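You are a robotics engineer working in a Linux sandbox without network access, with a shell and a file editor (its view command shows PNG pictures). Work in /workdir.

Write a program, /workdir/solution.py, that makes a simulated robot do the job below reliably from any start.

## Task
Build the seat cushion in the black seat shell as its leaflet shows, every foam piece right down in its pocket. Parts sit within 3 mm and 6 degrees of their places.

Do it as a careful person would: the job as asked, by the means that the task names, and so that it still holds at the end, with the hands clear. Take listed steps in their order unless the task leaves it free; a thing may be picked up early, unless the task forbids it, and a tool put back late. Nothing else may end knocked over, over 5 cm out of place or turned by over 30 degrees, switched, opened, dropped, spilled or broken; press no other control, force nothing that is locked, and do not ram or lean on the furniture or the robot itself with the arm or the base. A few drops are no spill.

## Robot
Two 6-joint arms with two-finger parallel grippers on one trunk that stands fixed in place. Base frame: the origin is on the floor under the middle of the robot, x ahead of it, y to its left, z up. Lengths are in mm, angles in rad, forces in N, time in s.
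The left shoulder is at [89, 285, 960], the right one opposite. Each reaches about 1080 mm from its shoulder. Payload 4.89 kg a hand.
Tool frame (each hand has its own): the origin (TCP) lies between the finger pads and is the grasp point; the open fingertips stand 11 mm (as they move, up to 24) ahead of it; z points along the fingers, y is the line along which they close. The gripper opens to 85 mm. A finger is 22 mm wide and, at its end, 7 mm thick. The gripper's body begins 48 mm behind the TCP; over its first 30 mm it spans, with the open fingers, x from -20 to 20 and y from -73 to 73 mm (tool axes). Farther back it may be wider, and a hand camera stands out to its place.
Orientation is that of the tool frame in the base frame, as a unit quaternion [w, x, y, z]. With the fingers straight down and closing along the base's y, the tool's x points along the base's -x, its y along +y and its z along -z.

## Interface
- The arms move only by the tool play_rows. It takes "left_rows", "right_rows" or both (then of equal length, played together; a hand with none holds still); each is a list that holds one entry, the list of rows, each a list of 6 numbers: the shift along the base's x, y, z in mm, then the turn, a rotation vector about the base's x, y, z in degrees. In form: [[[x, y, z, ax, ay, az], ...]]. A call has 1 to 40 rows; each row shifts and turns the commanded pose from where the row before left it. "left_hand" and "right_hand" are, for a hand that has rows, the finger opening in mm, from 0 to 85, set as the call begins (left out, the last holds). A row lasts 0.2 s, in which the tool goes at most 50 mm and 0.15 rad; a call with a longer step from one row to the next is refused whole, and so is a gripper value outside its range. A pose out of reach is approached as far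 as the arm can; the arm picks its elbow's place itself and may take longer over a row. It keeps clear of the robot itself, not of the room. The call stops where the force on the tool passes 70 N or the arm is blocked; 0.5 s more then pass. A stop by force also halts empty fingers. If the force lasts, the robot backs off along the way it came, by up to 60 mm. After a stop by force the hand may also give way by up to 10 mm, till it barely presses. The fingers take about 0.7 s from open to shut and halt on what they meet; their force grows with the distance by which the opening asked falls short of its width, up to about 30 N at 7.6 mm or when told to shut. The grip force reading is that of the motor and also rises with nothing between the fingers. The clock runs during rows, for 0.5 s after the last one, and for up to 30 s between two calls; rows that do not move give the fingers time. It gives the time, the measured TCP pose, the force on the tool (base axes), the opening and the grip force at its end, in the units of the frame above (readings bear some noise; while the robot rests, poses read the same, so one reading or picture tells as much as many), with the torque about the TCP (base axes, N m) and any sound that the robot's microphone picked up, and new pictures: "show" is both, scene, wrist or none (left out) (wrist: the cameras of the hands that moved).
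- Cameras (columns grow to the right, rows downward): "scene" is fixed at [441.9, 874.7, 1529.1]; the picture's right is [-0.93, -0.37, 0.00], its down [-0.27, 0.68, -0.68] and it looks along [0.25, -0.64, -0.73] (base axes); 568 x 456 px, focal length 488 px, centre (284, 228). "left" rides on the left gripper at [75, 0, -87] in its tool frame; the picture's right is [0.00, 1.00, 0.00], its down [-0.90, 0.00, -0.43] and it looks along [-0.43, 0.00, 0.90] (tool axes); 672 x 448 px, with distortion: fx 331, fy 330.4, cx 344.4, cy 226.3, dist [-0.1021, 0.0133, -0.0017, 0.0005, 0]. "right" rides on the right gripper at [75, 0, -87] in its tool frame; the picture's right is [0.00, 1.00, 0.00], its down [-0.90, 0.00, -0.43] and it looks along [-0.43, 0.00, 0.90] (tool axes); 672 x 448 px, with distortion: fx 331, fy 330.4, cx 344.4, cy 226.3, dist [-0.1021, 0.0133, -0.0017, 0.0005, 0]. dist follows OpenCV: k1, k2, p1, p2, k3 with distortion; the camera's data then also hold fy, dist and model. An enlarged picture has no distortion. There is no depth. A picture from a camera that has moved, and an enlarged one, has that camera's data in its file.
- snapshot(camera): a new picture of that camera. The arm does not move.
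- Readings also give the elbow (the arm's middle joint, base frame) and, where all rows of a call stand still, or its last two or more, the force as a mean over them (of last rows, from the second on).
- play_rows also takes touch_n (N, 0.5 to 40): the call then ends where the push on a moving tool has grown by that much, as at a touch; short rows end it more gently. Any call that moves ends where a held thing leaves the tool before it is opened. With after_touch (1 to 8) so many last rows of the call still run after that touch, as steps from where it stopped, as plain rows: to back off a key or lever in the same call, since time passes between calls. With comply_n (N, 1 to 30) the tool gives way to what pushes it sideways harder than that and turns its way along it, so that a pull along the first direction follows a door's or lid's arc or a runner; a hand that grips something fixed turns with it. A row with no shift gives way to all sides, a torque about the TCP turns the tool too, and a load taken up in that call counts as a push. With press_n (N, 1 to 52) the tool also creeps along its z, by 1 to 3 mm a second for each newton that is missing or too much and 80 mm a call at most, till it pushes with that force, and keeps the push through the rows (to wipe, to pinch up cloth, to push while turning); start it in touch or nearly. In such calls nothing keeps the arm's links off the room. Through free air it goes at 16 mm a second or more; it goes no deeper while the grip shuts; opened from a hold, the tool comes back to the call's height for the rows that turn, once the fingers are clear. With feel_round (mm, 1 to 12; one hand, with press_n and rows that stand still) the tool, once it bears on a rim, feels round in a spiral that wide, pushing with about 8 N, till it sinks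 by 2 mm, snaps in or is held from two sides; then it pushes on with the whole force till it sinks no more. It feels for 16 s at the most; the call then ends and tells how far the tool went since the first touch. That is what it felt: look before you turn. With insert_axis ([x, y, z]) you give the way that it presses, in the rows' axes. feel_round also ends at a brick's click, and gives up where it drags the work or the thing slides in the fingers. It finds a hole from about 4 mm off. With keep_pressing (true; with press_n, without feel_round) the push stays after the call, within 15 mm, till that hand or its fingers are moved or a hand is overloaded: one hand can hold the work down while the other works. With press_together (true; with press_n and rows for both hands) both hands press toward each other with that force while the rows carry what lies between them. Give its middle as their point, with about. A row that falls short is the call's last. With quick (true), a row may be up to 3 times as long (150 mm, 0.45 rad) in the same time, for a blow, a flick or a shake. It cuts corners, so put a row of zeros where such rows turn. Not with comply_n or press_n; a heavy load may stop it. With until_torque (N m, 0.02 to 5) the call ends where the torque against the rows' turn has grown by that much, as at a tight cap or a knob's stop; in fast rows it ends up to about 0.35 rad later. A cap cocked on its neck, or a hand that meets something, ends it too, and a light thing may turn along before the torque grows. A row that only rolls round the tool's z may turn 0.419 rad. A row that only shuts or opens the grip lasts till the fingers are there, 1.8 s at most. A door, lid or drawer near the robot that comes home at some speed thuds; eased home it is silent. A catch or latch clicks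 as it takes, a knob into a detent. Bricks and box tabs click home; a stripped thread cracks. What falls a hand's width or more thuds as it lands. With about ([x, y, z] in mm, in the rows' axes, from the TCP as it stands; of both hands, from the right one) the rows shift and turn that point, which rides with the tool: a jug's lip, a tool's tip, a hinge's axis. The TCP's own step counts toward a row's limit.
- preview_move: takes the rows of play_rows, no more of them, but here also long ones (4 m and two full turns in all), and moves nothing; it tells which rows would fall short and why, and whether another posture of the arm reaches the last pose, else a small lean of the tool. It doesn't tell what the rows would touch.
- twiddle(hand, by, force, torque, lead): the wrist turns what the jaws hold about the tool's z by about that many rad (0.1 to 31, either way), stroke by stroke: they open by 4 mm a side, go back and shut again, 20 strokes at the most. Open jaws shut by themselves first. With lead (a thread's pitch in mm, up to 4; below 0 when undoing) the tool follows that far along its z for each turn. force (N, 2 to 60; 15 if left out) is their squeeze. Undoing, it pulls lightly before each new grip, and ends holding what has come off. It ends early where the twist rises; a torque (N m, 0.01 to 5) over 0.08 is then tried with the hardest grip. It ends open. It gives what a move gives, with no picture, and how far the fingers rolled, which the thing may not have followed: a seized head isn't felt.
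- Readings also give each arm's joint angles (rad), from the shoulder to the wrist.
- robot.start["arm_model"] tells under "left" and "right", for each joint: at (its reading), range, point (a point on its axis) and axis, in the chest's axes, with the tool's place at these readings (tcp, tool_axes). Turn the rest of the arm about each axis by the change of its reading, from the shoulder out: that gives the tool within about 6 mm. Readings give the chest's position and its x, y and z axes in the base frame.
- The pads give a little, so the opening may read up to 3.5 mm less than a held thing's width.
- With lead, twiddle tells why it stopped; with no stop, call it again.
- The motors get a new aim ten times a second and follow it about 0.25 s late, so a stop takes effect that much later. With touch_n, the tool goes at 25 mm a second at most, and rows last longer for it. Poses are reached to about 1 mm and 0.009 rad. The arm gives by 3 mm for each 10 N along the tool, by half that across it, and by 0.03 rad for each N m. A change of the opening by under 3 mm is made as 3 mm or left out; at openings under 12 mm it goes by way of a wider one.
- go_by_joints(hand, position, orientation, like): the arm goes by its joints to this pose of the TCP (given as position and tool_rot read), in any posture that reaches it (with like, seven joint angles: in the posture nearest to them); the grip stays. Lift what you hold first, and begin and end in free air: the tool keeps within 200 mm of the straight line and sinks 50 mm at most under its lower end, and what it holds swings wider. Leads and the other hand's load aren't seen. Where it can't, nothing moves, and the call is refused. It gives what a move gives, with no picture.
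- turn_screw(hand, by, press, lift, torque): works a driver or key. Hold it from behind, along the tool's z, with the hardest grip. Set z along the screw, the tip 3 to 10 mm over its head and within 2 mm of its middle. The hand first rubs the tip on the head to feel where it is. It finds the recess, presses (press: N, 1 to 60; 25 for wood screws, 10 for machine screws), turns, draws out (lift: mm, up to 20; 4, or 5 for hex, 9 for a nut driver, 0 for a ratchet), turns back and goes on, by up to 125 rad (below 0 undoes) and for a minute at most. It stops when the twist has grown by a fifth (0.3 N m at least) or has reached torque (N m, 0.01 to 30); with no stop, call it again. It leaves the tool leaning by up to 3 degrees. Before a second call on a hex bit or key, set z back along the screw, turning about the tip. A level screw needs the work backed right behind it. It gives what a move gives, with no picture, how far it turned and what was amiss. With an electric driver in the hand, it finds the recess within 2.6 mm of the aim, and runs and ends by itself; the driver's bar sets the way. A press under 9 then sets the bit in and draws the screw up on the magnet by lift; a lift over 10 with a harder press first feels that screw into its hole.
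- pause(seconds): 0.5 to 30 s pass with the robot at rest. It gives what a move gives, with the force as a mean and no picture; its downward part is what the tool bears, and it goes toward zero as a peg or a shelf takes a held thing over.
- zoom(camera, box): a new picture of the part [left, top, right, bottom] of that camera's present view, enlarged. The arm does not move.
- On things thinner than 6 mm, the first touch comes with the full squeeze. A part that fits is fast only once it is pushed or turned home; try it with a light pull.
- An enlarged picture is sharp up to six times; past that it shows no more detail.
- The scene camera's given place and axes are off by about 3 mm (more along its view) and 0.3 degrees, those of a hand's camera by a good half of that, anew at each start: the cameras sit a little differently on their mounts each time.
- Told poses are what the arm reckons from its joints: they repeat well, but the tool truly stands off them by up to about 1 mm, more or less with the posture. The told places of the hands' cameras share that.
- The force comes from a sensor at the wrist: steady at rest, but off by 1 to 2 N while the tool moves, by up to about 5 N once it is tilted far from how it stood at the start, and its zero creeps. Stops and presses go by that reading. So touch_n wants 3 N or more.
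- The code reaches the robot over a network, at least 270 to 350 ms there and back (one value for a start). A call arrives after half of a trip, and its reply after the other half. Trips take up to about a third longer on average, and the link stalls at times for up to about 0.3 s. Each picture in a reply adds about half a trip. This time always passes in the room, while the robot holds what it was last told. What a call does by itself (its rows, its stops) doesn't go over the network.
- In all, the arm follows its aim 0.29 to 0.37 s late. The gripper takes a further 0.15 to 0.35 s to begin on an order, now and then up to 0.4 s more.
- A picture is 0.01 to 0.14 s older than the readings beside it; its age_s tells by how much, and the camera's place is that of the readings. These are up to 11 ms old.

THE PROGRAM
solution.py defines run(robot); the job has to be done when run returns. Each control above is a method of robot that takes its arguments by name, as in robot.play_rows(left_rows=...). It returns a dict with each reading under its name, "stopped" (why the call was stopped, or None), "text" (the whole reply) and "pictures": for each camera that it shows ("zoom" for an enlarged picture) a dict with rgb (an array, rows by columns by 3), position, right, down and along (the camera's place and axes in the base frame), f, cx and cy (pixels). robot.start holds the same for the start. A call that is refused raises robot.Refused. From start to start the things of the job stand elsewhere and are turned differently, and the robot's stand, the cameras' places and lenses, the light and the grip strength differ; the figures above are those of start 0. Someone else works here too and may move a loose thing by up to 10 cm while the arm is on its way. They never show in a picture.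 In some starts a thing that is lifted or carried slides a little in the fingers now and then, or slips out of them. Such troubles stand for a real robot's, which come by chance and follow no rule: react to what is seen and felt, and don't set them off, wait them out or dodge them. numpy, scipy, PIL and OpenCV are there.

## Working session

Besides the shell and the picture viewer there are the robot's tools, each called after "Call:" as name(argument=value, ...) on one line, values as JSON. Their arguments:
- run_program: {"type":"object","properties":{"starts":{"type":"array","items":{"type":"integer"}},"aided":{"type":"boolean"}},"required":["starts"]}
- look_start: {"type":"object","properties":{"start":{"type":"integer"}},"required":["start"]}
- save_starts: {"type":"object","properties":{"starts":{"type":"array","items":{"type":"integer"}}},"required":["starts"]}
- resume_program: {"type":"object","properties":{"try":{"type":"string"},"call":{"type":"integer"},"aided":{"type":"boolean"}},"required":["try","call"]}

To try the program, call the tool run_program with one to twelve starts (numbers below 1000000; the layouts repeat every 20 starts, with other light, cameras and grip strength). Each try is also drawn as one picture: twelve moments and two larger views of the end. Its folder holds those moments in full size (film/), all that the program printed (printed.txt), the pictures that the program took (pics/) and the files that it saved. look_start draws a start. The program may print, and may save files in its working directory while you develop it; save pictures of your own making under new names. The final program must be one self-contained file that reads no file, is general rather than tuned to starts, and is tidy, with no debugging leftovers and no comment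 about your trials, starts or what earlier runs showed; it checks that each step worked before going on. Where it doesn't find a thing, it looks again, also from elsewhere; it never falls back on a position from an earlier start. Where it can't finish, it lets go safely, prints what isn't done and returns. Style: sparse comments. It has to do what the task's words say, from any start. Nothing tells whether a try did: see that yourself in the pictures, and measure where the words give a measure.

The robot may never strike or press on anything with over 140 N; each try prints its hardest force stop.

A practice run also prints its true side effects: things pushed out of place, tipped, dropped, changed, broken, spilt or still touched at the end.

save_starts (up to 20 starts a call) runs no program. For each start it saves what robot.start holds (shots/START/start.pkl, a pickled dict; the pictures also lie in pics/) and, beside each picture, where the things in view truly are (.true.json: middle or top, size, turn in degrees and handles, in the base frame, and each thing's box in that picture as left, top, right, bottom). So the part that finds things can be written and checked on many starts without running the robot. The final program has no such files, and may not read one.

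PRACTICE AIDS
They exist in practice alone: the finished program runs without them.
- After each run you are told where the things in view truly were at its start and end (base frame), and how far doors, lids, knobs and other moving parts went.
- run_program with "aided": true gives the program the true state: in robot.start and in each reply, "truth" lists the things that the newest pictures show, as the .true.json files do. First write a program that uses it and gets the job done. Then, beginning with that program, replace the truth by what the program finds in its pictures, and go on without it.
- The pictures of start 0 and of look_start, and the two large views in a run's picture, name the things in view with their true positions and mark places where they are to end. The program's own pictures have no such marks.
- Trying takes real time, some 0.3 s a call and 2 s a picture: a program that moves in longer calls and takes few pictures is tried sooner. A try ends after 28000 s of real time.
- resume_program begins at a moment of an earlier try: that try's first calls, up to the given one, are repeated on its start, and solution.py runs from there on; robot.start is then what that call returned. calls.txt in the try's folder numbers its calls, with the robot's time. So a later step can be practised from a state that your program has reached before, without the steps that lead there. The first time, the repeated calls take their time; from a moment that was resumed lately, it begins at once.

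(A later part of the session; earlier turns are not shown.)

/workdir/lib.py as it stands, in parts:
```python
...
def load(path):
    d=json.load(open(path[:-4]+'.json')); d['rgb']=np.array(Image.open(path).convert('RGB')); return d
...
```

```bash
cd /workdir && cat src/e_arm.py src/f_bench.py src/g_plan.py
```

```text
# Heights over the bench of the TCP and of a carried part on the way, and over a grip for a look.
TRAVEL, CARRY, HOVER = 130.0, 105.0, 90.0
# How much wider than a part the fingers open to take it and to let it go.
OPENING, RELEASE = 18, 8


def tool(position, yaw=0.0, tilt=0.0):
    """A hand's aim: its camera lies behind the heading yaw, and tilt swings the fingers ahead."""
    return np.array([*position, yaw, tilt], float)


def frame(aim):
    return pose(aim[:3], aim[3], 180 - aim[4])


def raised(aim, by):
    return aim + [0, 0, by, 0, 0]


def at_height(aim, z):
    return raised(aim, z - aim[2])


def aim_of(T):
    """The aim nearest to a tool frame whose fingers close along a level line."""
    yaw = yaw_of(T)
    z = pose(yaw=-yaw)[:3, :3] @ T[:3, 2]
    return tool(T[:3, 3], yaw, np.degrees(np.arctan2(z[0], -z[2])))


def fingertip(width):
    return 23.5 - 57 * (0.996 - np.sqrt(1 - ((width / 2 - 5) / 57) ** 2))


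def gripper(width):
    """The hand as boxes in the tool frame."""
    tip, inner = fingertip(width), width / 2
    boxes = [slab((-20, 20), (-71, 71), (-48, -105)), slab((-55, 38), (-40, 40), (-87, -150)),
             slab((40, 98), (-15, 15), (-87, -125))]
    for s in (-1, 1):
        boxes += [slab((-11, 11), (s * inner, s * (inner + 7)), (tip, tip - 39)),
                  slab((-8, 8), (s * inner, s * (inner + 14)), (tip - 6, tip - 42)),
                  slab((-15, 15), (s * (inner - 1), s * (inner + 22)), (tip - 40, -50)),
                  slab((-15, 15), (s * inner, s * (inner + 34)), (tip - 46, -50))]
    return tuple(boxes)


def reaches(hand, aim):
    """Whether the arm gets there with its elbow still bent and its wrist within range."""
    side = 1 if hand == "left" else -1
    z = frame(aim)[:3, 2]
    wrist = aim[:3] - 242 * z - [60, side * 420, 960]
    far = np.hypot(*wrist[:2])
    if far < 200:
        return False
    heading = np.arctan2(wrist[1], wrist[0]) + side * np.arcsin(134 / far)
    ahead = np.array([np.cos(heading), np.sin(heading), 0])
    link = np.cross(z, np.cross(UP, ahead))
    if np.linalg.norm(link) < 0.5:
        return False
    joint = wrist - 100 * link / np.linalg.norm(link)
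    return 150 < np.hypot(joint @ ahead, joint[2]) < 803 and abs(aim[3] - np.degrees(heading)) < 160


class Hand:
    def __init__(self, robot, name):
        self.robot, self.name = robot, name
        self.read(robot.start)
        self.goal = self.T.copy()
        self.aim = aim_of(self.T)

    def read(self, reply):
        w, x, y, z = reply[self.name + "_tool_rot"]
        self.T = np.eye(4)
        self.T[:3, :3] = Rotation.from_quat([x, y, z, w]).as_matrix()
        self.T[:3, 3] = reply[self.name + "_position"]
        self.width = reply[self.name + "_width"]
        self.force = np.array(reply[self.name + "_wrist_force"])
        self.reply = reply

    def play(self, rows, width, **options):
        if width is not None:
            options[self.name + "_hand"] = float(np.clip(width, 0, 85))
        reply = self.robot.play_rows(**{self.name + "_rows": [rows]}, **options)
        self.read(reply)
        return reply["stopped"]

    def go(self, *aims, width=None, step=45.0, touch=None, still=0, look=False):
        """Straight from aim to aim. Returns why it stopped short, or None."""
        rows, stations = [], []
        aim, goal = self.aim, self.goal
        for end in aims:
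            way = end - aim
            count = int(np.ceil(max(np.linalg.norm(way[:3]) / step, np.hypot(*way[3:]) / 7.5, 1)))
            for k in range(1, count + 1):
                stations.append(aim + way * k / count)
                T = frame(stations[-1])
                turn = Rotation.from_matrix(T[:3, :3] @ goal[:3, :3].T).as_rotvec(degrees=True)
                rows.append([*(T[:3, 3] - goal[:3, 3]).tolist(), *turn.tolist()])
                goal = T
            aim = end
        for _ in range(still or (2 if look else 0 if rows else 1)):
            rows.append([0.0] * 6)
            stations.append(aim)
        options = {"touch_n": touch} if touch else {}
        for first in range(0, len(rows), 40):
            if look and first + 40 >= len(rows):
                options["show"] = "wrist"
            stopped = self.play(rows[first:first + 40], width, **options)
            self.aim = stations[:first + 40][-1]
            self.goal = frame(self.aim)
            if stopped or np.linalg.norm(self.T[:3, 3] - self.aim[:3]) > 6:
                self.resync(stations[first:first + 40])
                return stopped or "fell short"
        return None

    def resync(self, stations):
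        """After a stop, the commanded pose is where the tool got to."""
        self.goal = self.T.copy()
        self.aim = aim_of(self.T)
        near = min(stations, key=lambda s: np.linalg.norm(s[:3] - self.aim[:3]))
        self.aim[3] = near[3] + wrap(self.aim[3] - near[3])

    def toward(self, aim):
        """What to command so that the tool, which stands a little off its command, comes to aim."""
        off = aim_of(self.T) - self.aim
        off[3] = wrap(off[3])
        return aim - off

    def picture(self):
        pictures = self.reply.get("pictures") or {}
        if self.name not in pictures or self.reply["stopped"]:
            pictures = self.robot.snapshot(camera=self.name)["pictures"]
        self.reply = dict(self.reply, pictures=None)
        return pictures[self.name]

    def view(self, wood=None):
        view = View(self.picture(), wood)
        view.hide([(gripper(self.width), self.T)])
        return view


@dataclass(eq=False)
class Part:
    kind: Body
    T: np.ndarray
    seen_from: float = 0.0   # how far off the camera was


@functools.lru_cache(maxsize=None)
def skin(boxes):
    """Points all over these boxes."""
    points = []
    for box in boxes:
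        axes = [np.linspace(m - s / 2, m + s / 2, int(s // 8) + 2) for m, s in zip(box.middle, box.size)]
        grid = np.stack(np.meshgrid(*axes), -1).reshape(-1, 3)
        points.append(grid[np.abs(box.distance(grid)) < 3])
    return np.vstack(points)


def clearance(points, shapes):
    """How near the points come to these (boxes, pose) pairs, up to 30 mm."""
    least = 30.0
    for boxes, T in shapes:
        span = max(np.linalg.norm(box.corners(), axis=1).max() for box in boxes)
        near = points[np.linalg.norm(points - T[:3, 3], axis=1) < span + least]
        if len(near):
            local = apply(inverse(T), near)
            least = min(least, *(box.distance(local).min() for box in boxes))
    return least


class Bench:
    """What is known of the things on the bench."""

    def __init__(self, shell, leaflet):
        self.shell, self.leaflet, self.level = shell, leaflet, shell[2, 3]
        self.loose, self.seated, self.trodden = [], [], []
        xs, ys = np.arange(-400, 401, 10.0), np.arange(-600, 601, 10.0)
        self.grid = np.stack(np.meshgrid(xs, ys, 0.0), -1)[:, :, 0] + shell[:3, 3]
        self.bare = np.zeros(self.grid.shape[:2], np.uint8)

    def set_shell(self, T):
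        self.shell = pose((*T[:2, 3], self.level), yaw_of(T))

    def built(self):
        return [(kind.boxes, self.shell @ place) for kind, place in self.seated]

    def lying_about(self, but=None):
        return [(p.kind.boxes, p.T) for p in self.loose if p is not but]

    def parts(self, but=None):
        return self.built() + self.lying_about(but)

    def stand(self):
        return [] if self.leaflet is None else [(LEAFLET_STAND, self.leaflet)]

    def obstacles(self, but=None):
        return self.parts(but) + self.stand() + [(SHELL.boxes, self.shell)]

    def missing(self):
        have = [kind for kind, _ in self.seated] + [p.kind for p in self.loose]
        return [k for k in KINDS if have.count(k) < sum(kind is k for step in STEPS for kind, _ in step)]

    def notice(self, view):
        """Brings the loose parts and the map of bare wood up to date."""
        found = []
        for kind in KINDS:
            for T in find_standing(view, kind, self.level, self.shell[:3, 3], 650, self.built()):
                if clearance(apply(T, [[0, 0, 8]]), self.stand() + [(SHELL.boxes, self.shell)]) > 8:
                    found.append(self.enter(kind, T, np.linalg.norm(T[:3, 3] - view.eye)))
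        for part in list(self.loose):
            if part not in found:
                seen, filled, wood = cover(view, part.kind, part.T)
                if seen > 0.5 and filled < 0.5 and wood > 0.35:
                    self.loose.remove(part)
        pixels = view.project(self.grid.reshape(-1, 3))
        clear = view.visible(pixels, view.open & (1 - view.paint(self.parts(), 3)))
        clear &= np.linalg.norm(self.grid.reshape(-1, 3) - view.eye, axis=1) < 600
        self.bare.flat[clear] = view.sample(view.mask("wood"), pixels[clear]) > 0.5

    def enter(self, kind, T, far):
        near = [p for p in self.loose if gap(p.T, T) < 36]
        part = next((p for p in near if p.kind is kind), None) or Part(kind, T, np.inf)
        if far < max(1.2 * part.seen_from, 300):
            part.T, part.seen_from = T, far
        self.loose = [p for p in self.loose if p not in near] + [part]
        if far < 450:
            self.trodden.append(T[:2, 3])
        return part

    def lift(self, part):
        self.loose.remove(part)
        self.bare[np.linalg.norm(self.grid - part.T[:3, 3], axis=2) < 45] = 1

    def free_spots(self, kind):
        """Bare places, surely on the bench, with room for such a part; the roomiest first."""
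        corners = apply(self.shell, SHELL.boxes[0].corners())[:, :2]
        hull = cv2.convexHull(np.vstack([corners, *self.trodden]).astype(np.float32))
        room = cv2.distanceTransform(self.bare, cv2.DIST_L2, 3) * 10
        for _, T in self.parts():
            room = np.minimum(room, np.linalg.norm(self.grid - T[:3, 3], axis=2) - 37)
        spots = []
        for k in np.argsort(-room.ravel())[:int((room > np.hypot(*kind.boxes[0].size[:2]) / 2 + 6).sum())]:
            spot = self.grid.reshape(-1, 3)[k]
            if cv2.pointPolygonTest(hull, (spot[0], spot[1]), False) > 0 \
                    and all(np.linalg.norm(spot - s) > 35 for s in spots):
                spots.append(spot)
        return spots


def ways_round(kind, T):
    return [T @ pose(yaw=k * 360 / kind.turns) for k in range(kind.turns)]


def grip_aim(kind, T, tilt):
    return tool(apply(T, [0, 0, kind.grip + 0.15 * abs(tilt)]), yaw_of(T), tilt)


def aim_cost(bench, hand, aim, width, ample, but=None):
    """How awkward it is to come down to this aim with the fingers so far open."""
    if not (reaches(hand, aim) and reaches(hand, raised(aim, 110))):
        return np.inf
    room = clearance(apply(frame(aim), skin(gripper(width))), bench.obstacles(but))
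    if room < 0.5:
        return np.inf
    return (aim[3] / 100) ** 2 + abs(aim[4]) / 20 + 0.4 * max(0.0, ample - room)


@dataclass
class Plan:
    """One part taken by one hand to its pocket or, where that can't be done at once, to the bench."""
    cost: float
    part: Part
    hand: str
    start: np.ndarray
    aim: np.ndarray
    end: np.ndarray
    direct: bool


def best_end(bench, hand, kind, grip, T, but=None):
    """(cost, pose) of the handiest way round to set a part that is held so down at T."""
    return min(((aim_cost(bench, hand, aim_of(end @ inverse(grip)), kind.thickness + RELEASE, 3, but), end)
                for end in ways_round(kind, T)), key=lambda option: option[0])


def best_spot(bench, hand, kind, grip, place, near, but=None):
    """The same for a place on the bench from which the part can be taken straight to its pocket."""
    straight = inverse(frame(grip_aim(kind, np.eye(4), 0)))
    finishers = [h for h in HANDS if best_end(bench, h, kind, straight, bench.shell @ place)[0] < np.inf]
    best = (np.inf, None)
    for rank, spot in enumerate(bench.free_spots(kind)):
        extra = 0.03 * rank + np.linalg.norm(spot - near) / 500
        if extra < best[0] and any(reaches(h, tool(spot + [40, 0, 150])) for h in finishers):
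            for yaw in (0, 45, 90, -45)[:8 // kind.turns]:
                cost, end = best_end(bench, hand, kind, grip, pose(spot, yaw), but)
                best = min(best, (cost + extra, end), key=lambda option: option[0])
    return best


def make_plan(bench, kind, place, tools):
    """The cheapest way to get a part of this kind to that place; tools are the hands' present aims."""
    grips = []
    for part, hand in itertools.product([p for p in bench.loose if p.kind is kind], HANDS):
        for start, tilt in itertools.product(ways_round(kind, part.T), (0, 10, 20, 30)):
            aim = grip_aim(kind, start, tilt)
            cost = aim_cost(bench, hand, aim, kind.thickness + OPENING, 7, part)
            cost += np.linalg.norm(aim[:2] - tools[hand][:2]) / 300 + abs(aim[3] - tools[hand][3]) / 300
            if cost < np.inf:
                grips.append((cost + part.seen_from / 600, part, hand, start, aim))
    grips.sort(key=lambda g: g[0])
    plans = []
    for cost, part, hand, start, aim in grips:
        if aim[4] == 0:
            more, end = best_end(bench, hand, kind, inverse(frame(aim)) @ start, bench.shell @ place, part)
            if more < np.inf:
                plans.append(Plan(cost + more, part, hand, start, aim, end, True))
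    if plans:
        return min(plans, key=lambda plan: plan.cost)
    for cost, part, hand, start, aim in grips:
        more, end = best_spot(bench, hand, kind, inverse(frame(aim)) @ start, place, part.T[:3, 3], part)
        if more < np.inf:
            return Plan(cost + more, part, hand, start, aim, end, False)
    return None


def route(bench, start, end, floor, load):
    """Aims that lead up to floor, across and round the leaflet to end; load is what rides on the tool."""
    first = at_height(start, max(start[2], floor))
    for back in range(0, 301, 50):
        limit = max(first[0], end[0]) - back
        way = [first] + [np.array([limit, *a[1:]]) for a in (first, end) if a[0] > limit] + [end]
        stations = [a + (b - a) * k for a, b in zip(way, way[1:]) for k in np.linspace(0, 1, 12)]
        room = [clearance(apply(frame(a), load), bench.stand()) for a in stations]
        if min(room) >= min(25, room[0] - 2, room[-1] - 2):
            break
    return way if first[2] > start[2] + 1 else way[1:]
```

```bash
cd /workdir && cat src/h_job.py && cat lib.py
```

```text
class Unfinished(Exception):
    """The job can't go on."""


class Dropped(Exception):
    """The part has left the fingers."""


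@dataclass
class Load:
    kind: Body
    grip: np.ndarray   # the part's pose in the tool frame


class Builder:
    def __init__(self, robot):
        self.robot = robot
        self.hands = {name: Hand(robot, name) for name in HANDS}
        self.wood = {}
        self.bench = None
        self.hand = self.hands["left"]
        self.load = None

    # Moving and looking

    def held(self):
        return self.hand.T @ self.load.grip

    def move(self, *aims, **options):
        """Moves the hand in use; returns why it stopped short, if it did."""
        stopped = self.hand.go(*aims, **options)
        if stopped: log("   stopped:", stopped, self.hand.aim, self.hand.width, self.hand.force)  #dev
        if self.load and self.hand.width < 0.55 * self.load.kind.thickness:
            raise Dropped
        return stopped

    def travel(self, aim, width=None, look=True):
        level = self.bench.level
        floor, riding = level + TRAVEL, skin(gripper(85))
        if self.load:
            carried = apply(self.load.grip, skin(self.load.kind.boxes))
            floor = level + CARRY - (carried @ frame(aim)[2, :3]).min()
            riding = np.vstack([riding, carried])
        aim = at_height(aim, max(aim[2], floor))
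        for _ in range(3):
            if not self.move(*route(self.bench, self.hand.aim, aim, floor, riding), width=width, look=look):
                return True
        return False

    def park(self):
        side = 1 if self.hand.name == "left" else -1
        self.travel(tool((470 + side * 50, side * 560, self.bench.level + 330)), look=False)

    def use(self, name):
        if self.hand.name != name:
            self.park()
            self.hand = self.hands[name]

    def view(self):
        view = self.hand.view(self.wood.get(self.hand.name))
        record(self, view)  #dev
        return view

    def observe(self):
        view = self.view()
        if self.load:
            view.hide([(self.load.kind.boxes, self.held())], 8)
        self.bench.notice(view)
        return view

    # Finding the things

    def first_views(self):
        """The start's pictures, then more from the height at which the hands start."""
        views = [View(self.robot.start["pictures"]["scene"])] + [h.view() for h in self.hands.values()]
        yield views
        height = max(h.aim[2] for h in self.hands.values())
        for name, x, y in (("right", 480, -400), ("left", 480, 150), ("left", 650, 150), ("left", 600, 450)):
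            self.hands[name].go(tool((x, y, height)), look=True)
            views.append(self.hands[name].view())
            yield views

    def find_work(self):
        for views in self.first_views():
            shell, score = find_shell(views, range(620, 861, 30))
            leaflet = find_leaflet(views, shell) if score > 0.7 else None
            log("shell", vec(shell), score, None if leaflet is None else vec(leaflet))  #dev
            if leaflet is not None:
                break
        if score <= 0.7:
            raise Unfinished("the seat shell wasn't found")
        self.bench = Bench(shell, leaflet)
        self.hand = self.hands["right"]
        self.use("left")
        for offset in ((-20, 0, 230), (0, 60, 260), (-60, -60, 260)):
            self.travel(tool(shell[:3, 3] + offset))
            view = self.view()
            result = fit([view], SHELL, shell, (20, 20, 20, 0.2, 0.2, 6), reaches=(20, 14, 9, 5, 3, 2, 1.5))
            log("close", vec(result.T), result.share, result.count)  #dev
            if result.share > 0.6:
                shell = pose(result.T[:3, 3], yaw_of(result.T))
                self.wood["left"] = view.wood
                self.bench = Bench(shell, find_leaflet(views + [view], shell))
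                self.bench.notice(view)
                return
        raise Unfinished("the seat shell wasn't found")

    def survey(self, kinds, wide=False):
        """Looks round the shell till no part of these kinds is missing."""
        bench = self.bench
        offsets = [(-70, 240), (130, 240), (130, 0), (130, -240), (-70, -240), (-130, 0)]
        if wide:
            offsets = [(30, 380), (220, 330), (30, 130), (30, -130), (220, -330), (30, -400), (-130, -130), (-130, 130)]
        for dx, dy in offsets:
            if not set(kinds) & set(bench.missing()):
                break
            spot = bench.shell[:3, 3] + [dx, dy, 260]
            options = [(name, tool(spot - [back, 0, 0])) for back in (0, 50, 100, 150) for name in HANDS]
            for name, aim in options:
                if reaches(name, aim) and clearance(apply(frame(aim), skin(gripper(85))), bench.stand()) > 25:
                    self.use(name)
                    self.travel(aim, width=85)
                    self.observe()
                    break
        log("loose", [(p.kind.colour, p.T[:2, 3].round().tolist(), round(p.seen_from)) for p in bench.loose], bench.missing() and [k.name for k in bench.missing()])  #dev

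    def sight_shell(self, view):
        """The shell's pose in this picture, if it is about where it was."""
        bench = self.bench
        hidden = bench.lying_about() + ([(self.load.kind.boxes, self.held())] if self.load else [])
        result = fit([view], SHELL, bench.shell, (4, 4, 2, 0.25, 0.25, 2), hidden=hidden, riders=bench.seated)
        log("   shell", vec(inverse(bench.shell) @ result.T), round(result.share, 2), result.count, result.spread)  #dev
        if result.share < 0.5 or result.count < 25:
            return None
        bench.set_shell(result.T)
        return result.T

    def refind_shell(self):
        bench = self.bench
        views = []
        for offset in ((-30, 0, 290), (-30, 130, 290), (-30, -130, 290), (80, 0, 290)):
            aim = tool(bench.shell[:3, 3] + offset)
            if not reaches(self.hand.name, aim):
                continue
            self.travel(aim)
            views.append(self.view())
            if self.load:
                views[-1].hide([(self.load.kind.boxes, self.held())], 8)
            shell, score = find_shell(views, [bench.level])
            result = fit(views, SHELL, shell, (10, 10, 2, 0.2, 0.2, 5), reaches=(12, 8, 5, 3, 2), riders=bench.seated)
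            log("refind", vec(shell), score, vec(result.T), result.share, result.count)  #dev
            if result.share > 0.55 and result.count > 60:
                bench.set_shell(result.T)
                bench.notice(views[-1])
                return
        raise Unfinished("the seat shell is no longer to be seen")

    def sight_load(self, view):
        """Finds how the part now sits in the fingers; returns whether that worked."""
        kind, home = self.load.kind, self.held()
        squash = min(1.0, self.hand.width / kind.thickness)
        result = fit([view], kind, home, (3, 2, 1, 0.5, 2, 2), squash=squash)
        if result.share < 0.85:
            for x, z, pitch in itertools.product((0, -7, 7), (0, -9), (0, -14, 14)):
                guess = home @ pose((x, 0, z + kind.grip), pitch=pitch) @ pose((0, 0, -kind.grip))
                other = fit([view], kind, guess, (8, 2, 8, 1, 12, 2), squash=squash, home=home)
                if other.share * other.count > 1.08 * result.share * result.count:
                    result = other
        log("   load", vec(inverse(home) @ result.T), round(result.share, 2), result.count, "w", self.hand.width)  #dev
        if result.share > 0.55:
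            self.load.grip = inverse(self.hand.T) @ result.T
        return result.share > 0.55

    # Handling one part

    def plan(self, kind, place):
        return make_plan(self.bench, kind, place, {name: hand.aim for name, hand in self.hands.items()})

    def approach(self, plan, place):
        """Goes over the planned part and looks at it; returns the plan for what is there, if it is near."""
        part, kind = plan.part, plan.part.kind
        self.use(plan.hand)
        self.travel(raised(plan.aim, HOVER), width=kind.thickness + OPENING)
        part.seen_from = np.inf
        self.observe()
        if part.seen_from == np.inf and part in self.bench.loose:
            self.bench.loose.remove(part)
        fresh = self.plan(kind, place)
        if fresh and fresh.part is part and fresh.hand == plan.hand \
                and np.abs(fresh.aim - plan.aim)[[0, 1, 3, 4]].max() < 12:
            return fresh
        return None

    def pick(self, plan):
        """Takes the part under the hand; returns whether it is in the fingers."""
        hand, kind, T, aim = self.hand, plan.part.kind, plan.start, plan.aim
        self.move(raised(aim, kind.height - kind.grip + 45), step=15)
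        if not self.move(aim, step=5, touch=6, look=True):
            result = fit([self.view()], kind, T, (5, 5, 2, 0, 0, 5))
            log("   low", vec(inverse(T) @ result.T), round(result.share, 2), result.count)  #dev
            if result.share > 0.55 and gap(result.T, T) < 8:
                T = result.T
                centred = grip_aim(kind, T, aim[4])
                centred[2:4] = aim[2], aim[3] + wrap(centred[3] - aim[3])
                self.move(hand.toward(centred), step=3, still=1)
                self.move(width=0, still=5)
                self.move(still=1)
                log("   shut", hand.width, hand.reply[hand.name + "_gripper_force"])  #dev
                if 0.55 * kind.thickness < hand.width < kind.thickness + 3:
                    grip = inverse(hand.T) @ T
                    grip = pose((grip[0, 3], 0, grip[2, 3])) @ pose(pitch=aim[4] - 180)
                    self.bench.lift(plan.part)
                    self.load = Load(kind, grip)
                    self.move(look=True); self.view()  #dev
                    return True
                self.move(width=kind.thickness + OPENING, still=4)
        self.move(raised(hand.aim, HOVER), step=20, look=True)
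        self.observe()
        return False

    def let_go(self):
        kind, self.load = self.load.kind, None
        self.move(width=kind.thickness + RELEASE, still=5)
        self.move(raised(self.hand.aim, 30), step=10)
        self.move(raised(self.hand.aim, HOVER - 30), step=30, look=True)

    def aim_for(self, end):
        aim = aim_of(end @ inverse(self.load.grip))
        aim[3] = self.hand.aim[3] + wrap(aim[3] - self.hand.aim[3])
        return aim

    def set_down(self, end):
        """Stands the held part on the bench; returns whether it got down."""
        kind = self.load.kind
        self.travel(aim_of(end @ inverse(self.load.grip)))
        self.sight_load(self.view())
        aim = self.aim_for(end)
        self.move(at_height(aim, self.hand.aim[2]))
        self.move(raised(aim, -6), step=4, touch=4)
        log("   set down", self.hand.T[2, 3] - aim[2])  #dev
        if self.hand.T[2, 3] > aim[2] + 7:
            self.bench.bare[np.linalg.norm(self.bench.grid - end[:3, 3], axis=2) < 40] = 0
            return False
        self.bench.loose.append(Part(kind, end, 300))
        self.let_go()
        self.observe()
        return True

    def insert(self, place):
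        """Lowers the held part into its pocket; returns whether it went right down."""
        bench, hand, kind = self.bench, self.hand, self.load.kind
        for _ in range(3):
            cost, end = best_end(bench, hand.name, kind, self.load.grip, bench.shell @ place)
            if cost == np.inf:
                return False
            turned = inverse(bench.shell) @ end
            self.travel(aim_of(end @ inverse(self.load.grip)))
            view = self.view()
            if not self.sight_load(view):
                return False
            if self.sight_shell(view) is not None:
                break
            self.refind_shell()
        else:
            return False
        aim = self.aim_for(bench.shell @ turned)
        self.move(at_height(aim, hand.aim[2] - 8))
        for nudge in ((0, 0), (0, 0), (1.8, 0), (-1.8, 0), (0, 1.8), (0, -1.8)):
            if self.move(raised(aim, RIM - FLOOR + 6), step=5, touch=6, look=True):
                return False
            view = self.view()
            shell = self.sight_shell(view) if self.sight_load(view) else None
            if shell is None:
                return False
            end = shell @ turned @ pose((*nudge, 0))
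            aim = self.aim_for(pose(end[:3, 3], yaw_of(end)))
            command = hand.toward(aim)
            self.move(raised(command, RIM - FLOOR + 4), step=3, still=1)
            log("   over", aim_of(hand.T) - aim)  #dev
            self.move(raised(command, -4), step=2, touch=6)
            log("   depth", aim_of(hand.T) - aim, hand.force)  #dev
            if hand.T[2, 3] < aim[2] + 3:
                self.let_go()
                return True
        return False

    def in_pocket(self, view, kind, place):
        """Whether the picture shows the part right down in its pocket."""
        bench = self.bench
        others = [(k.boxes, bench.shell @ p) for k, p in bench.seated if p is not place]
        shell = self.sight_shell(view)
        home = (bench.shell if shell is None else shell) @ place
        result = fit([view], sunk(kind), home, (1.5, 1.5, 1.5, 2, 2, 2), reaches=(5, 3, 2, 1.5), hidden=others)
        off = inverse(home) @ result.T
        log("   seat", kind.colour, vec(off), round(result.share, 2), result.count, cover(view, sunk(kind), home))  #dev
        return True

    def fill(self, kind, place):
        bench = self.bench
        searches = [False, True]
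        for _ in range(8):
            plan = self.plan(kind, place)
            log("plan", kind.name, plan and (plan.hand, plan.aim, plan.direct, round(plan.cost, 2)))  #dev
            if plan is None:
                if not searches:
                    break
                self.survey([kind], searches.pop(0))
                continue
            plan = self.approach(plan, place)
            if plan is None or not self.pick(plan):
                continue
            try:
                if plan.direct and self.insert(place):
                    bench.seated.append((kind, place))
                    if self.in_pocket(self.view(), kind, place):
                        return
                else:
                    self.put_aside(place)
            except Dropped:
                log("DROPPED", kind.name, self.hand.aim)  #dev
                self.load = None
                spot = self.hand.aim
                for dx, dy, yaw in ((0, 0, 0), (-30, 100, 0), (-30, -100, 0)):
                    self.travel(tool((spot[0] + dx, spot[1] + dy, bench.level + 220), yaw), width=85)
                    self.observe()
        raise Unfinished(f"a {kind.name} couldn't be put in its pocket")

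    def put_aside(self, place):
        for _ in range(4):
            _, end = best_spot(self.bench, self.hand.name, self.load.kind, self.load.grip, place, self.held()[:3, 3])
            if end is not None and self.set_down(end):
                return
        raise Unfinished("there is no room to set a part down")

    def build(self):
        self.find_work()
        self.survey(KINDS)
        for step in STEPS:
            for kind, place in step:
                try: self.fill(kind, place)  #dev
                except Unfinished as e: log("SKIP", e)  #dev
        for yaw in (0, 60):
            self.travel(tool(self.bench.shell[:3, 3] + [-20, 0, 230], yaw), width=85)
            view = self.view()
            for kind, place in self.bench.seated:
                self.in_pocket(view, kind, place)
        self.park()


def run(robot):
    builder = Builder(robot)
    try:
        builder.build()
    except Unfinished as trouble:
        print("Not done:", trouble)
import glob
exec(''.join(open(f).read() for f in sorted(glob.glob('/workdir/src/*.py'))))
import json,re
from PIL import Image
def load(path):
    d=json.load(open(path[:-4]+'.json')); d['rgb']=np.array(Image.open(path).convert('RGB')); return d
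KIND={'yellow':YELLOW,'blue':BLUE,'green':GREEN,'grey':GUIDE,'orange':POMMEL,'black':SHELL}
def true_things(i):
    from tr import truth
    out=[]
    for t in truth(i%20):
        b=KIND[t['name'].split()[0]]; out.append((b,pose([*t['centre'][:2],740],t['yaw']+(90 if b is GUIDE else 0))))
    return out
def draw(v,items,k=1,gain=1.5):
    im=cv2.resize(np.clip(v.rgb*gain,0,255).astype(np.uint8),None,fx=k,fy=k,interpolation=cv2.INTER_CUBIC)
    for b,T,*c in items:
        for p in outline(v,b.boxes,T,3.)[1]: cv2.circle(im,tuple(np.round((p+.5)*k-.5).astype(int).tolist()),0 if k<2 else 1,c[0] if c else (255,0,255),-1)
    return im
np.set_printoptions(precision=2,suppress=True,linewidth=200)
def log(*a): print(*a)
def vec(T): return np.r_[T[:3, 3], Rotation.from_matrix(T[:3, :3]).as_rotvec(degrees=True)]
import pickle
K={k.colour:k for k in KINDS}
def records(run):
    R=pickle.load(open(run+'/rec.pkl','rb'))
    files=sorted(glob.glob(run+'/pics/*.png'),key=lambda f:int(f.split('/')[-1].split('_')[0]))[3:]
    eyes=[np.array(json.load(open(f[:-4]+'.json'))['position']) for f in files]; k=0
    for r in R:
        while np.abs(eyes[k]-r['eye']).max()>0.06: k+=1
        while k+1<len(files) and np.abs(eyes[k+1]-r['eye']).max()<0.06 and not any(np.abs(q['eye']-r['eye']).max()<0.06 and q is not r for q in R): k+=1
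        r['file']=files[k]; k=min(k+1,len(files)-1)
    return R
_W={}
def rview(r,R=None):
    key=(r['file'].split('/')[1],r['hand'])
    v=View(load(r['file']),_W.get(key)); v.hide([(gripper(r['width']),r['T'])])
    if R is not None and key not in _W and r['hand']=='left': _W[key]=View(load(R[0]['file'])).wood; return rview(r)
    return v
```

View /workdir/start0/pics/000_scene.png

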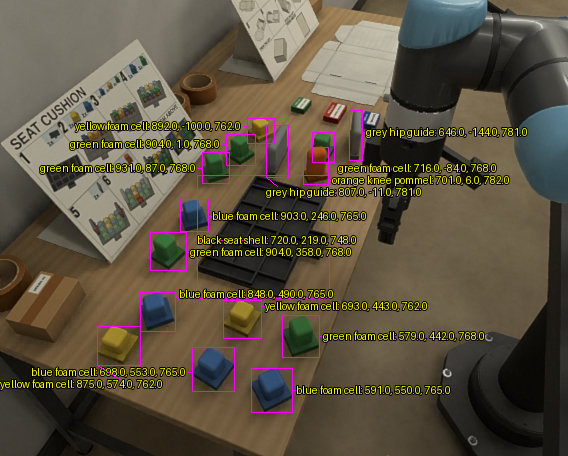

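```bash
cd /workdir && ls runs | tail -40; ls runs/009_start120 | head -20; ls view | tail -30; cat summ.py; cat t2.py | head -40; cat picat.py grid.py
```

```text
002_start1
003_start18
004_start18
005_start18
006_start19
006_start3
006_start6
007_start18
008_start101
008_start102
008_start107
009_start120
009_start123
009_start124
009_start125
009_start126
009_start128
009_start129
009_start130
009_start131
009_start133
009_start136
009_start139
calls.txt
film
film.png
log.txt
pics
printed.txt
rec.pkl
solution.py
a.png
b.png
g.png
m0.png
m1.png
m2.png
m3.png
t5.npy
import sys,glob,re
for r in sorted(glob.glob(f'runs/{sys.argv[1]}*')):
    L=open(r+'/log.txt').read().split('\n'); t=0; ev=[]
    for l in L:
        if l.startswith('  pic'): t=round(float(l.split()[2]))
        if l.startswith(('DROP','SKIP','refind','!')): ev.append(f'{t}:'+re.sub(r'\s+',' ',l)[:60])
        if 'stopped' in l and 'touch' not in l and 'left the tool' not in l: ev.append(f'{t}:'+l.strip()[:70])
    c=lambda s:sum(l.startswith(s) for l in L)
    print(r[5:],'plans',c('plan'),'shut',c('   shut'),'depth',c('   depth'),'down',c('   set down'),'|','; '.join(ev))
from lib import *
import pickle,glob
K={k.colour:k for k in KINDS}
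def held_truth(r):
    k=K[r['load'][0]]; T=r['T']@r['load'][1]; mid=apply(T,[0,0,k.height/2])
    c=[t for t in r['truth'] if t['name'].startswith(k.colour)]
    t=min(c,key=lambda t:np.linalg.norm(t['centre']-mid)); return t
if __name__=='__main__':
  for run in sorted(glob.glob('runs/009*')):
    R=pickle.load(open(run+'/rec.pkl','rb')); ref=None; out=[]
    for r in R:
        if r['load'] and r['truth']:
            t=held_truth(r); loc=apply(inverse(r['T']),t['centre'])
            if r['who']=='pick': ref=loc; prev=(0,0)
            elif ref is not None:
                d=loc-ref
                if abs(d[2]-prev[0])>1.7 or abs(d[0]-prev[1])>2 or t['tilt']-lean_of(r['T']@pose(pitch=180))>3: out.append(f"{r['t']:.0f}{r['load'][0][:2]}{d.round(1).tolist()}t{t['tilt']}")
                prev=(d[2],d[0])
    print(run[5:],' '.join(out))
from lib import *
import sys
def at(run,t): return min(records(run),key=lambda r:abs(r['t']-t))['file']
if __name__=='__main__': print(' '.join(at(sys.argv[1],float(t)) for t in sys.argv[2:]))
import sys, numpy as np
from PIL import Image
out=sys.argv[1]; n=int(sys.argv[2]); ims=[Image.open(f).convert('RGB') for f in sys.argv[3:]]
w=max(i.width for i in ims); h=max(i.height for i in ims)
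G=Image.new('RGB',(w*n,h*((len(ims)+n-1)//n)))
for k,i in enumerate(ims): G.paste(i,(w*(k%n),h*(k//n)))
G.save(out)
```

```bash
cd /workdir && for f in t6 t7 t8 t9 t10 t11; do echo "== $f"; cat $f.py; done | cut -c1-220; python summ.py 009
```

```text
== t6
from t2 import *
from scipy.optimize import least_squares
rows=[]
for run in sorted(glob.glob('runs/009*')):
    R=records(run); out=[]
    for r in [r for r in R if r['load'] and r['who']=='pick' and abs(aim_of(r['T'])[4])<3][:12:2]:
        kind=K[r['load'][0]]
        if kind.turns!=4: continue
        v=rview(r,R); s=r['width']/36+.02; T=fit([v],kind,r['T']@r['load'][1],(.3,2,.3,.5,.3,1.5),squash=s).T
        p,q,n,w=outline_edges(v,kind,T@np.diag([1,s,1,1]),2,v.open); m=(w>.3)&(np.abs(n[:,0])>.8)&(p[:,2]<15)
        f=lambda x:((v.project(apply(T@pose((0,x[0],0))@np.diag([1,x[1],1,1]),p[m]))-q[m])*n[m]).sum(1)
        x=least_squares(f,[0,s],loss='soft_l1').x; out.append((r['width'],x[1]*36-r['width']))
    print(run[-3:],np.array(out).T.round(1).tolist())
== t7
from t2 import *
from picat import at
ims=[]
R=records('runs/009_start133')
def show(v,kind,T,box):
    im=draw(v,[],2)
    p,q,n,w=outline_edges(v,kind,T,1.5,v.open); px=v.project(apply(T,p))
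    for a,b,ww in zip(px,q,w): cv2.circle(im,tuple(np.round((a+.5)*2-.5).astype(int).tolist()),1,(0,255,0) if ww>.1 and np.linalg.norm(a-b)<max(1,.6*v.scale(T[:3,3])) else (255,0,0),-1)
    return im[box[1]*2:box[3]*2,box[0]*2:box[2]*2]
for c in ('grey','orange'):
    k=[i for i,r in enumerate(R) if r['load'] and r['load'][0]==c and r['who']=='pick'][0]; r=R[k-1]; v=rview(r,R)
    F=fit([v],K[c],R[k]['T']@R[k]['load'][1],(3,3,2,0,0,3)); print(F.share); ims.append(show(v,K[c],F.T,(280,90,410,440)))
v=View(load('runs/008_start102/pics/'+sorted(f for f in __import__('os').listdir('runs/008_start102/pics') if f.endswith('png'))[0]))
for f in sorted(glob.glob('runs/008_start102/pics/*left.json')):
    if np.abs(np.array(json.load(open(f))['position'])-[552.5,290,1029]).max()<3: v=View(load(f[:-5]+'.png'))
T=pose((629,349,753),0)@pose(roll=-90.7); F=fit([v],GUIDE,T,(10,2,10,1,8,1),reaches=(12,8,5,3,2,1.5)); print(F.share,vec(F.T)); ims.append(show(v,GUIDE,F.T,(380,50,540,400)))
Image.fromarray(np.hstack(ims)).save('view/g.png')
== t8
from t2 import *
D={}
for run in sorted(glob.glob('runs/009*')):
    for l in open(run+'/log.txt'):
        if l.startswith('  pic'): who=l.split()[3]+(l.split()[-2] if 'build' in l else '')[:1]; n=0
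        if l.startswith('   seat'):
            x=[float(a) for a in re.findall(r'-?\d+\.?\d*(?:e-?\d+)?',l.replace('float64',''))]; c=l.split()[1]
            D.setdefault((who[:6],c if c in('grey','orange') else 'cell'),[]).append([np.hypot(*x[:2]),abs(x[2]),np.hypot(*x[3:5]),abs(x[5]),x[6],x[7],x[9]])
        if l.startswith('   shell'):
            x=[float(a) for a in re.findall(r'-?\d+\.?\d*(?:e-?\d+)?',l)]; D.setdefault((who[:6],'shell'),[]).append([np.hypot(*x[:2]),abs(x[2]),np.hypot(*x[3:5]),abs(x[5]),x[6],x[7],0])
    R=pickle.load(open(run+'/rec.pkl','rb')); s=int(run[-3:]); TT=[(b,T) for b,T in true_things(s)]; seen=set()
    downs=[t['centre'] for r in R if r['truth'] and r['who']=='set_down' for t in [dict(centre=r['T'][:3,3])]]
    for r in R:
        if r['truth'] and not r['load']:
            for t in r['truth']:
                c=t['name'].split()[0]
                if c in KIND and ('foam' in t['name'] or 'hip' in t['name'] or 'pommel' in t['name'] or 'shell' in t['name']) and t['foot_top_z'][0]<743:
                    d=min([np.hypot(*(T[:2,3]-t['centre'][:2])) for b,T in TT if b is KIND[c]]+[np.hypot(*(p[:2]-t['centre'][:2]))/5 for p in downs])
                    key=(c,round(t['centre'][0]/9),round(t['centre'][1]/9))
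                    if d>6 and key not in seen: seen.add(key); print(s,r['t'],c,t['centre'],round(d),t['tilt'])
for k,v in sorted(D.items()): v=np.array(v); print(k,len(v),'max',v.max(0)[:4],'min',v.min(0)[4:],'5%',np.percentile(v,5,0)[4:])
== t9
from t2 import *
C=[]
for run in sorted(glob.glob('runs/009*')):
    for l in open(run+'/log.txt'):
        if l.startswith('  pic'): who=l.split()[3]; t=float(l.split()[2])
        if l.startswith('   shell'):
            x=[float(a) for a in re.findall(r'-?\d+\.?\d*(?:e-?\d+)?',l)]; C.append((x[6],run,t))
C.sort(); print([(c[0],c[1][-3:],c[2]) for c in C[:30:2]]); ims=[]
for _,run,t in (C[0],C[14]):
    R=records(run); r=min(R,key=lambda r:abs(r['t']-t)); v=rview(r,R); kind=K[r['load'][0]]
    riders=[(K[c],p) for c,p in r['seated']]; hid=[(kind.boxes,r['T']@r['load'][1])]+[(K[c].boxes,p) for c,p in r['loose']]
    F=fit([v],SHELL,r['shell'],(4,4,2,.25,.25,2),hidden=hid,riders=riders); T=F.T; al=v.open&(1-v.paint(hid,2))
    g,al=rider_edges(v,riders,T,1.5,al); g+=[(v,*outline_edges(v,SHELL,T,1.5,al)),(v,*rib_lines(v,T,1.5,al))]
    im=draw(v,[],1)
    for _,p,q,n,w in g:
        for a,b,ww in zip(v.project(apply(T,p)),q,w): cv2.circle(im,tuple(np.round(a).astype(int).tolist()),1,(255,0,0) if ww<=.1 else (0,255,0) if np.linalg.norm(a-b)<max(1,.6*v.scale(T[:3,3])) else (255,255,0),-1)
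    ims.append(im)
Image.fromarray(np.hstack(ims)).save('view/g.png')
== t10
from t2 import *
P=[]
for run in sorted(glob.glob('runs/009*')):
    R=pickle.load(open(run+'/rec.pkl','rb')); tr=R[-1]['truth']+R[-2]['truth']; s=[t for t in tr if 'shell' in t['name']][0]; S=pose(s['centre'],s['yaw'])
    row=[]
    for k,p in sum(STEPS,[]):
        t=min([t for t in tr if t['name'].startswith(k.colour)],key=lambda t:np.hypot(*(apply(S,p[:3,3])-t['centre'])[:2])); row.append(apply(inverse(S),t['centre'])[:2])
    P.append(row)
P=np.array(P); print(P.mean(0).T); print(P.std(0).T); print(np.abs(P-[p[:2,3] for k,p in sum(STEPS,[])]).max((1,2)))
== t11
from lib import *
obs=[]
for run in sorted(glob.glob('runs/009*')):
    R=records(run)
    for r in [R[0]]+[r for r in R if r['who']=='insert' and len(r['seated'])<2][:3]:
        v=rview(r,R); hid=[(K[c].boxes,p) for c,p in R[8]['loose']]+[(K[c].boxes,R[8]['shell']@p) for c,p in r['seated']]+([(K[r['load'][0]].boxes,r['T']@r['load'][1])] if r['load'] else [])
        v.hide(hid,5); F=fit([v],SHELL,R[8]['shell'],[5,5,5,.3,.3,3]); T=F.T
        P,q,n,w=outline_edges(v,SHELL,T,3.,v.open); k=(w>.5)&~((abs(P[:,0])>143)&((P[:,1]<-63)|(P[:,1]>104))&(P[:,2]<6))
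        P2,q2,n2,w2=rib_lines(v,T,2.,v.open); k2=w2>.4; obs.append([v,T,q[k],n[k],P2[k2],q2[k2],n2[k2]])
names='W2 pb pf tw tf wall floor ribz rim'.split(); p=np.array([151,112,-70,33,-112,2,6,16.5,17]); p0=p.copy()
def res(p,o,d):
    v,T,q,n,P2,q2,n2=o; W2,pb,pf,tw,tf,w,fl,rz,rim=p; TT=T@pose(d[:3],*d[3:]); P=PITCH
    boxes=(slab((-W2,W2),(pf,pb),(0,fl),2),slab((-tw,tw),(tf,-60),(0,fl),2),slab((-SIDE-w,SIDE+w),(BACK-2*P-w,BACK+w),(0,rim),1),slab((-2*P-w,2*P+w),(BACK-3*P-w,BACK),(0,rim),1),slab((-TAB-w,TAB+w),(FRONT-w,-60),(0,rim),
    px=outline(v,boxes,TT,2.); j=np.linalg.norm(q[:,None]-px[1],axis=2).argmin(1); Q=P2.copy(); Q[:,2]=rz
    return np.r_[((q-px[1][j])*px[2][j]).sum(1),((q2-v.project(apply(TT,Q)))*n2).sum(1),d[4:]*8]
D=np.zeros((len(obs),6))
for it in range(3):
    N=9+6*len(obs); H=np.zeros((N,N)); g=np.zeros(N); H[:9,:9]=np.diag([1]*8+[1e4]); g[:9]=H[:9,:9]@(p-p0); med=[]
    for i,o in enumerate(obs):
        e=res(p,o,D[i]); J=np.stack([(res(p+d[:9],o,D[i]+d[9:])-e)/.05 for d in np.eye(15)*.05],1); w=1/(1+(e/.7)**2); ix=np.r_[0:9,9+6*i:15+6*i]
        H[np.ix_(ix,ix)]+=J.T@(J*w[:,None]); g[ix]+=J.T@(w*e); med.append(np.median(abs(e)))
    x=-np.linalg.solve(H+1e-3*np.eye(N),g); p=p+x[:9]; D+=x[9:].reshape(-1,6); print(np.mean(med),dict(zip(names,p.round(2).tolist())))
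print(np.array([o[1][2,3] for o in obs]).reshape(-1,4).mean(0)+D[:,2].reshape(-1,4).mean(0))
009_start120 plans 19 shut 18 depth 15 down 3 | 
009_start123 plans 19 shut 18 depth 15 down 2 | 279:DROPPED blue cell [834.9 470.8 890.1 -8.72 -0.25]
009_start124 plans 21 shut 19 depth 37 down 4 | 
009_start125 plans 21 shut 20 depth 39 down 5 | 
009_start126 plans 17 shut 16 depth 21 down 1 | 
009_start128 plans 17 shut 16 depth 15 down 1 | 
009_start129 plans 22 shut 19 depth 25 down 6 | 
009_start130 plans 17 shut 15 depth 16 down 0 | 
009_start131 plans 23 shut 22 depth 34 down 6 | 870:DROPPED hip guide [701. -91.5 926.1 -0.23 -0.12]
009_start133 plans 16 shut 15 depth 15 down 0 | 
009_start136 plans 17 shut 15 depth 15 down 0 | 
009_start139 plans 20 shut 19 depth 27 down 2 | 710:DROPPED knee pommel [481.9 11.1 920. 46.01 -0.15]; 738:DROPPED knee pommel [495.4 42.3 920.8 34.55 0.11]
```

```bash
cd /workdir && sed -n 1,70p runs/009_start120/log.txt | cut -c1-200; python - <<'E'
import pickle
R=pickle.load(open('/workdir/runs/009_start120/rec.pkl','rb'))
print(R[5]['truth'][:3])
E
cat start0/pics/000_scene.json; sed -n 1,30p runs/009_start120/calls.txt | cut -c1-200
```

```text
shell [714. 220. 740.  -0.  -0. -90.] 1.5 [987.   207.   740.    -0.27  30.5    0.98]
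  pic left 7.7 find_work [694. 220. 970.   0.   0.]
close [717.28 218.32 739.55   0.11   0.01 -90.12] 0.97 417
  pic left 12.2 observe [647.28 458.32 999.55   0.     0.  ]
  pic left 15.6 observe [847.28 458.32 999.55   0.     0.  ]
  pic left 19.6 observe [847.28 218.32 999.55   0.     0.  ]
  pic left 23.4 observe [797.28 -21.68 999.55   0.     0.  ]
  pic left 26.9 observe [647.28 -21.68 999.55   0.     0.  ]
loose [('yellow', [695.0, 441.0], 368), ('yellow', [872.0, 571.0], 472), ('blue', [590.0, 549.0], 358), ('blue', [696.0, 551.0], 379), ('green', [578.0, 441.0], 345), ('blue', [846.0, 489.0], 355), ('
plan blue cell ('left', array([900.8 , 245.06, 783.34,  42.23,   0.  ]), True, np.float64(2.16))
  pic left 31.7 observe [900.8  245.06 873.34  42.23   0.  ]
  pic left 38.4 pick [902.15 245.38 782.26  42.15   0.  ]
   low [-0.16 -0.38 -0.1   0.    0.    0.05] 1.0 152
   shut 25.5 31.8
  pic left 45.0 pick [902.23 245.36 782.73  42.15   0.04]
  pic left 48.4 insert [795.82 304.4  890.58  -0.12   0.  ]
   load [-0.41 -0.03 -0.08 -0.06 -0.19 -0.29] 1.0 91 w 25.5
   shell [-1.21  0.39 -0.14  0.02  0.   -0.02] 0.97 278 [0.1  0.1  0.21 0.13 0.09 0.06]
  pic left 54.2 insert [796.82 305.56 808.66   0.15  -0.19]
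   load [ 0.16 -0.25  0.28 -0.02 -0.68 -0.  ] 1.0 89 w 25.5
   shell [ 0.22  0.15 -1.    0.26  0.02 -0.01] 0.86 159 [0.1  0.11 0.19 0.14 0.1  0.07]
   over [-0.13  0.03 14.85  0.2  -0.04]
   stopped: stopped in row 10 (left hand): touch [797.4  305.3  790.9    0.34  -0.8 ] 25.5 [ 0.1 -0.1  1.4]
   depth [ 0.07 -0.27  0.15  0.2   0.07] [ 0.1 -0.1  1.4]
  pic left 65.0 fill [797.4  305.3  880.9    0.34  -0.8 ]
   shell [-0.29 -0.05 -0.28  0.11 -0.05  0.01] 0.9 335 [0.1  0.09 0.2  0.14 0.08 0.05]
   seat blue [ 0.06  0.41 -0.86  0.64 -0.11  0.33] 1.0 82 (np.float64(1.0), 1.0, 0.0)
plan yellow cell ('left', array([694.57, 441.44, 782.8 ,  -5.82,   0.  ]), True, np.float64(1.21))
  pic left 67.5 observe [694.57 441.44 872.8   -5.82   0.  ]
  pic left 73.7 pick [691.59 442.74 782.2   -5.46   0.  ]
   low [ 0.4  -0.04 -0.07  0.    0.   -0.33] 0.99 146
   shut 26.3 30.1
  pic left 81.0 pick [692.38 442.49 782.5   -6.09  -0.01]
  pic left 84.1 insert [796.93 248.15 889.42  -0.15   0.  ]
   load [ 0.67 -0.08  0.31 -0.06 -0.53 -0.31] 0.99 88 w 26.3
   shell [ 0.43  0.25 -0.05 -0.05 -0.01  0.  ] 0.94 316 [0.11 0.1  0.15 0.13 0.08 0.06]
  pic left 89.9 insert [796.92 247.75 807.1    0.16  -0.53]
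   load [ 0.33 -0.32  0.39 -0.01 -0.89 -0.  ] 1.0 88 w 26.3
   shell [ 0.23  0.25 -0.78  0.03  0.04  0.01] 0.8 250 [0.09 0.08 0.13 0.1  0.05 0.05]
   over [ 0.78 -0.45 15.01  0.28  0.28]
   stopped: stopped in row 10 (left hand): touch [798.2  247.2  789.5    0.46  -1.03] 26.3 [0.1 0.  1.2]
   depth [ 0.68 -0.65  0.51  0.28  0.39] [0.1 0.  1.2]
  pic left 100.3 fill [798.2  247.2  879.5    0.46  -1.03]
   shell [ 0.05 -0.07 -0.01 -0.04 -0.01 -0.  ] 0.89 408 [0.1  0.09 0.14 0.12 0.08 0.05]
   seat yellow [ 0.36  0.36 -0.99  1.03 -0.11  0.28] 1.0 82 (np.float64(1.0), 1.0, 0.0)
plan yellow cell ('left', array([871.89, 570.7 , 783.17,   0.29,   0.  ]), True, np.float64(1.89))
  pic left 103.6 observe [871.89 570.7  873.17   0.29   0.  ]
  pic left 109.4 pick [874.16 573.14 781.75   1.02   0.  ]
   low [-0.31 -0.13  0.23  0.    0.   -0.4 ] 0.95 140
   shut 25.9 32.1
  pic left 116.0 pick [874.21 573.14 782.1    0.73   0.34]
  pic left 120.0 insert [796.21 189.96 888.97  -0.14   0.  ]
   load [ 0.11 -0.39  0.48 -0.1  -0.37 -0.08] 0.89 78 w 25.9
   shell [ 0.63  0.26  0.18 -0.03  0.09 -0.05] 0.87 354 [0.1  0.1  0.14 0.12 0.08 0.05]
  pic left 125.9 insert [796.62 189.58 806.49  -0.11  -0.37]
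   load [-0.47  0.51  0.64 -0.04 -1.14 -0.26] 1.0 88 w 25.9
   shell [-0.3  -0.16 -0.8  -0.04 -0.05  0.08] 0.84 329 [0.09 0.08 0.14 0.1  0.06 0.05]
   over [-0.33 -0.15 15.3  -0.23 -0.1 ]
   stopped: stopped in row 10 (left hand): touch [797.5  189.3  789.4   -0.    -1.49] 25.9 [0.6 0.4 0.6]
   depth [-0.33 -0.15  1.4  -0.23  0.02] [0.6 0.4 0.6]
  pic left 136.3 fill [797.5  189.3  879.4   -0.    -1.49]
   shell [ 0.03 -0.33  0.1  -0.02  0.06 -0.01] 0.84 452 [0.1  0.09 0.14 0.12 0.07 0.05]
   seat yellow [ 0.3   0.18 -0.82  1.06  0.08  0.08] 1.0 81 (np.float64(1.0), 1.0, 0.0)
plan blue cell ('left', array([696.44, 551.48, 782.99, -10.82,   0.  ]), True, np.float64(1.73))
  pic left 139.9 observe [696.44 551.48 872.99 -10.82   0.  ]
  pic left 146.2 pick [696.05 552.18 782.28 -10.51   0.  ]
   low [ 0.  0.  0.  0.  0. -0.] 0.0 0
  pic left 148.7 observe [696.05 552.18 872.28 -10.51   0.  ]
plan blue cell ('left', array([635.46, 614.5 , 781.78,  -7.24,   0.  ]), True, np.float64(0.69))
  pic left 151.7 observe [635.46 614.5  871.78  -7.24   0.  ]
[{'name': 'black seat shell', 'centre': [720.0, 219.0, 748.0], 'size': [302.0, 224.0, 17.0], 'yaw': -90.0, 'tilt': 0, 'foot_top_z': [740.0, 757.0]}, {'name': 'green foam cell', 'centre': [579.0, 442.0, 768.0], 'size': [52.0, 52.0, 56.0], 'yaw': 43.0, 'tilt': 0, 'foot_top_z': [740.0, 796.0]}, {'name': 'blue foam cell', 'centre': [698.0, 553.0, 765.0], 'size': [52.0, 52.0, 50.0], 'yaw': 170.0, 'tilt': 0, 'foot_top_z': [740.0, 790.0]}]
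{"position": [441.9, 874.7, 1529.1], "right": [-0.9308, -0.3655, 0.0], "down": [-0.2666, 0.6788, -0.6842], "along": [0.2501, -0.6369, -0.7293], "f": 487.8, "cx": 284.0, "cy": 228.0, "age_s": 0.05}1 4.7 s play_rows
2 7.7 s play_rows
3 12.2 s play_rows
4 15.6 s play_rows
5 19.6 s play_rows
6 23.4 s play_rows
7 26.9 s play_rows
8 31.7 s play_rows
9 34.9 s play_rows
10 38.4 s play_rows
11 40.0 s play_rows
12 42.5 s play_rows
13 43.6 s play_rows
14 45.0 s play_rows
15 48.4 s play_rows
16 49.8 s play_rows
17 54.2 s play_rows
18 56.0 s play_rows
19 59.1 s play_rows
20 61.6 s play_rows
21 63.2 s play_rows
22 65.0 s play_rows
23 67.5 s play_rows
24 70.5 s play_rows
25 73.7 s play_rows
26 75.2 s play_rows
27 78.4 s play_rows
28 79.6 s play_rows
29 81.0 s play_rows
30 84.1 s play_rows
```

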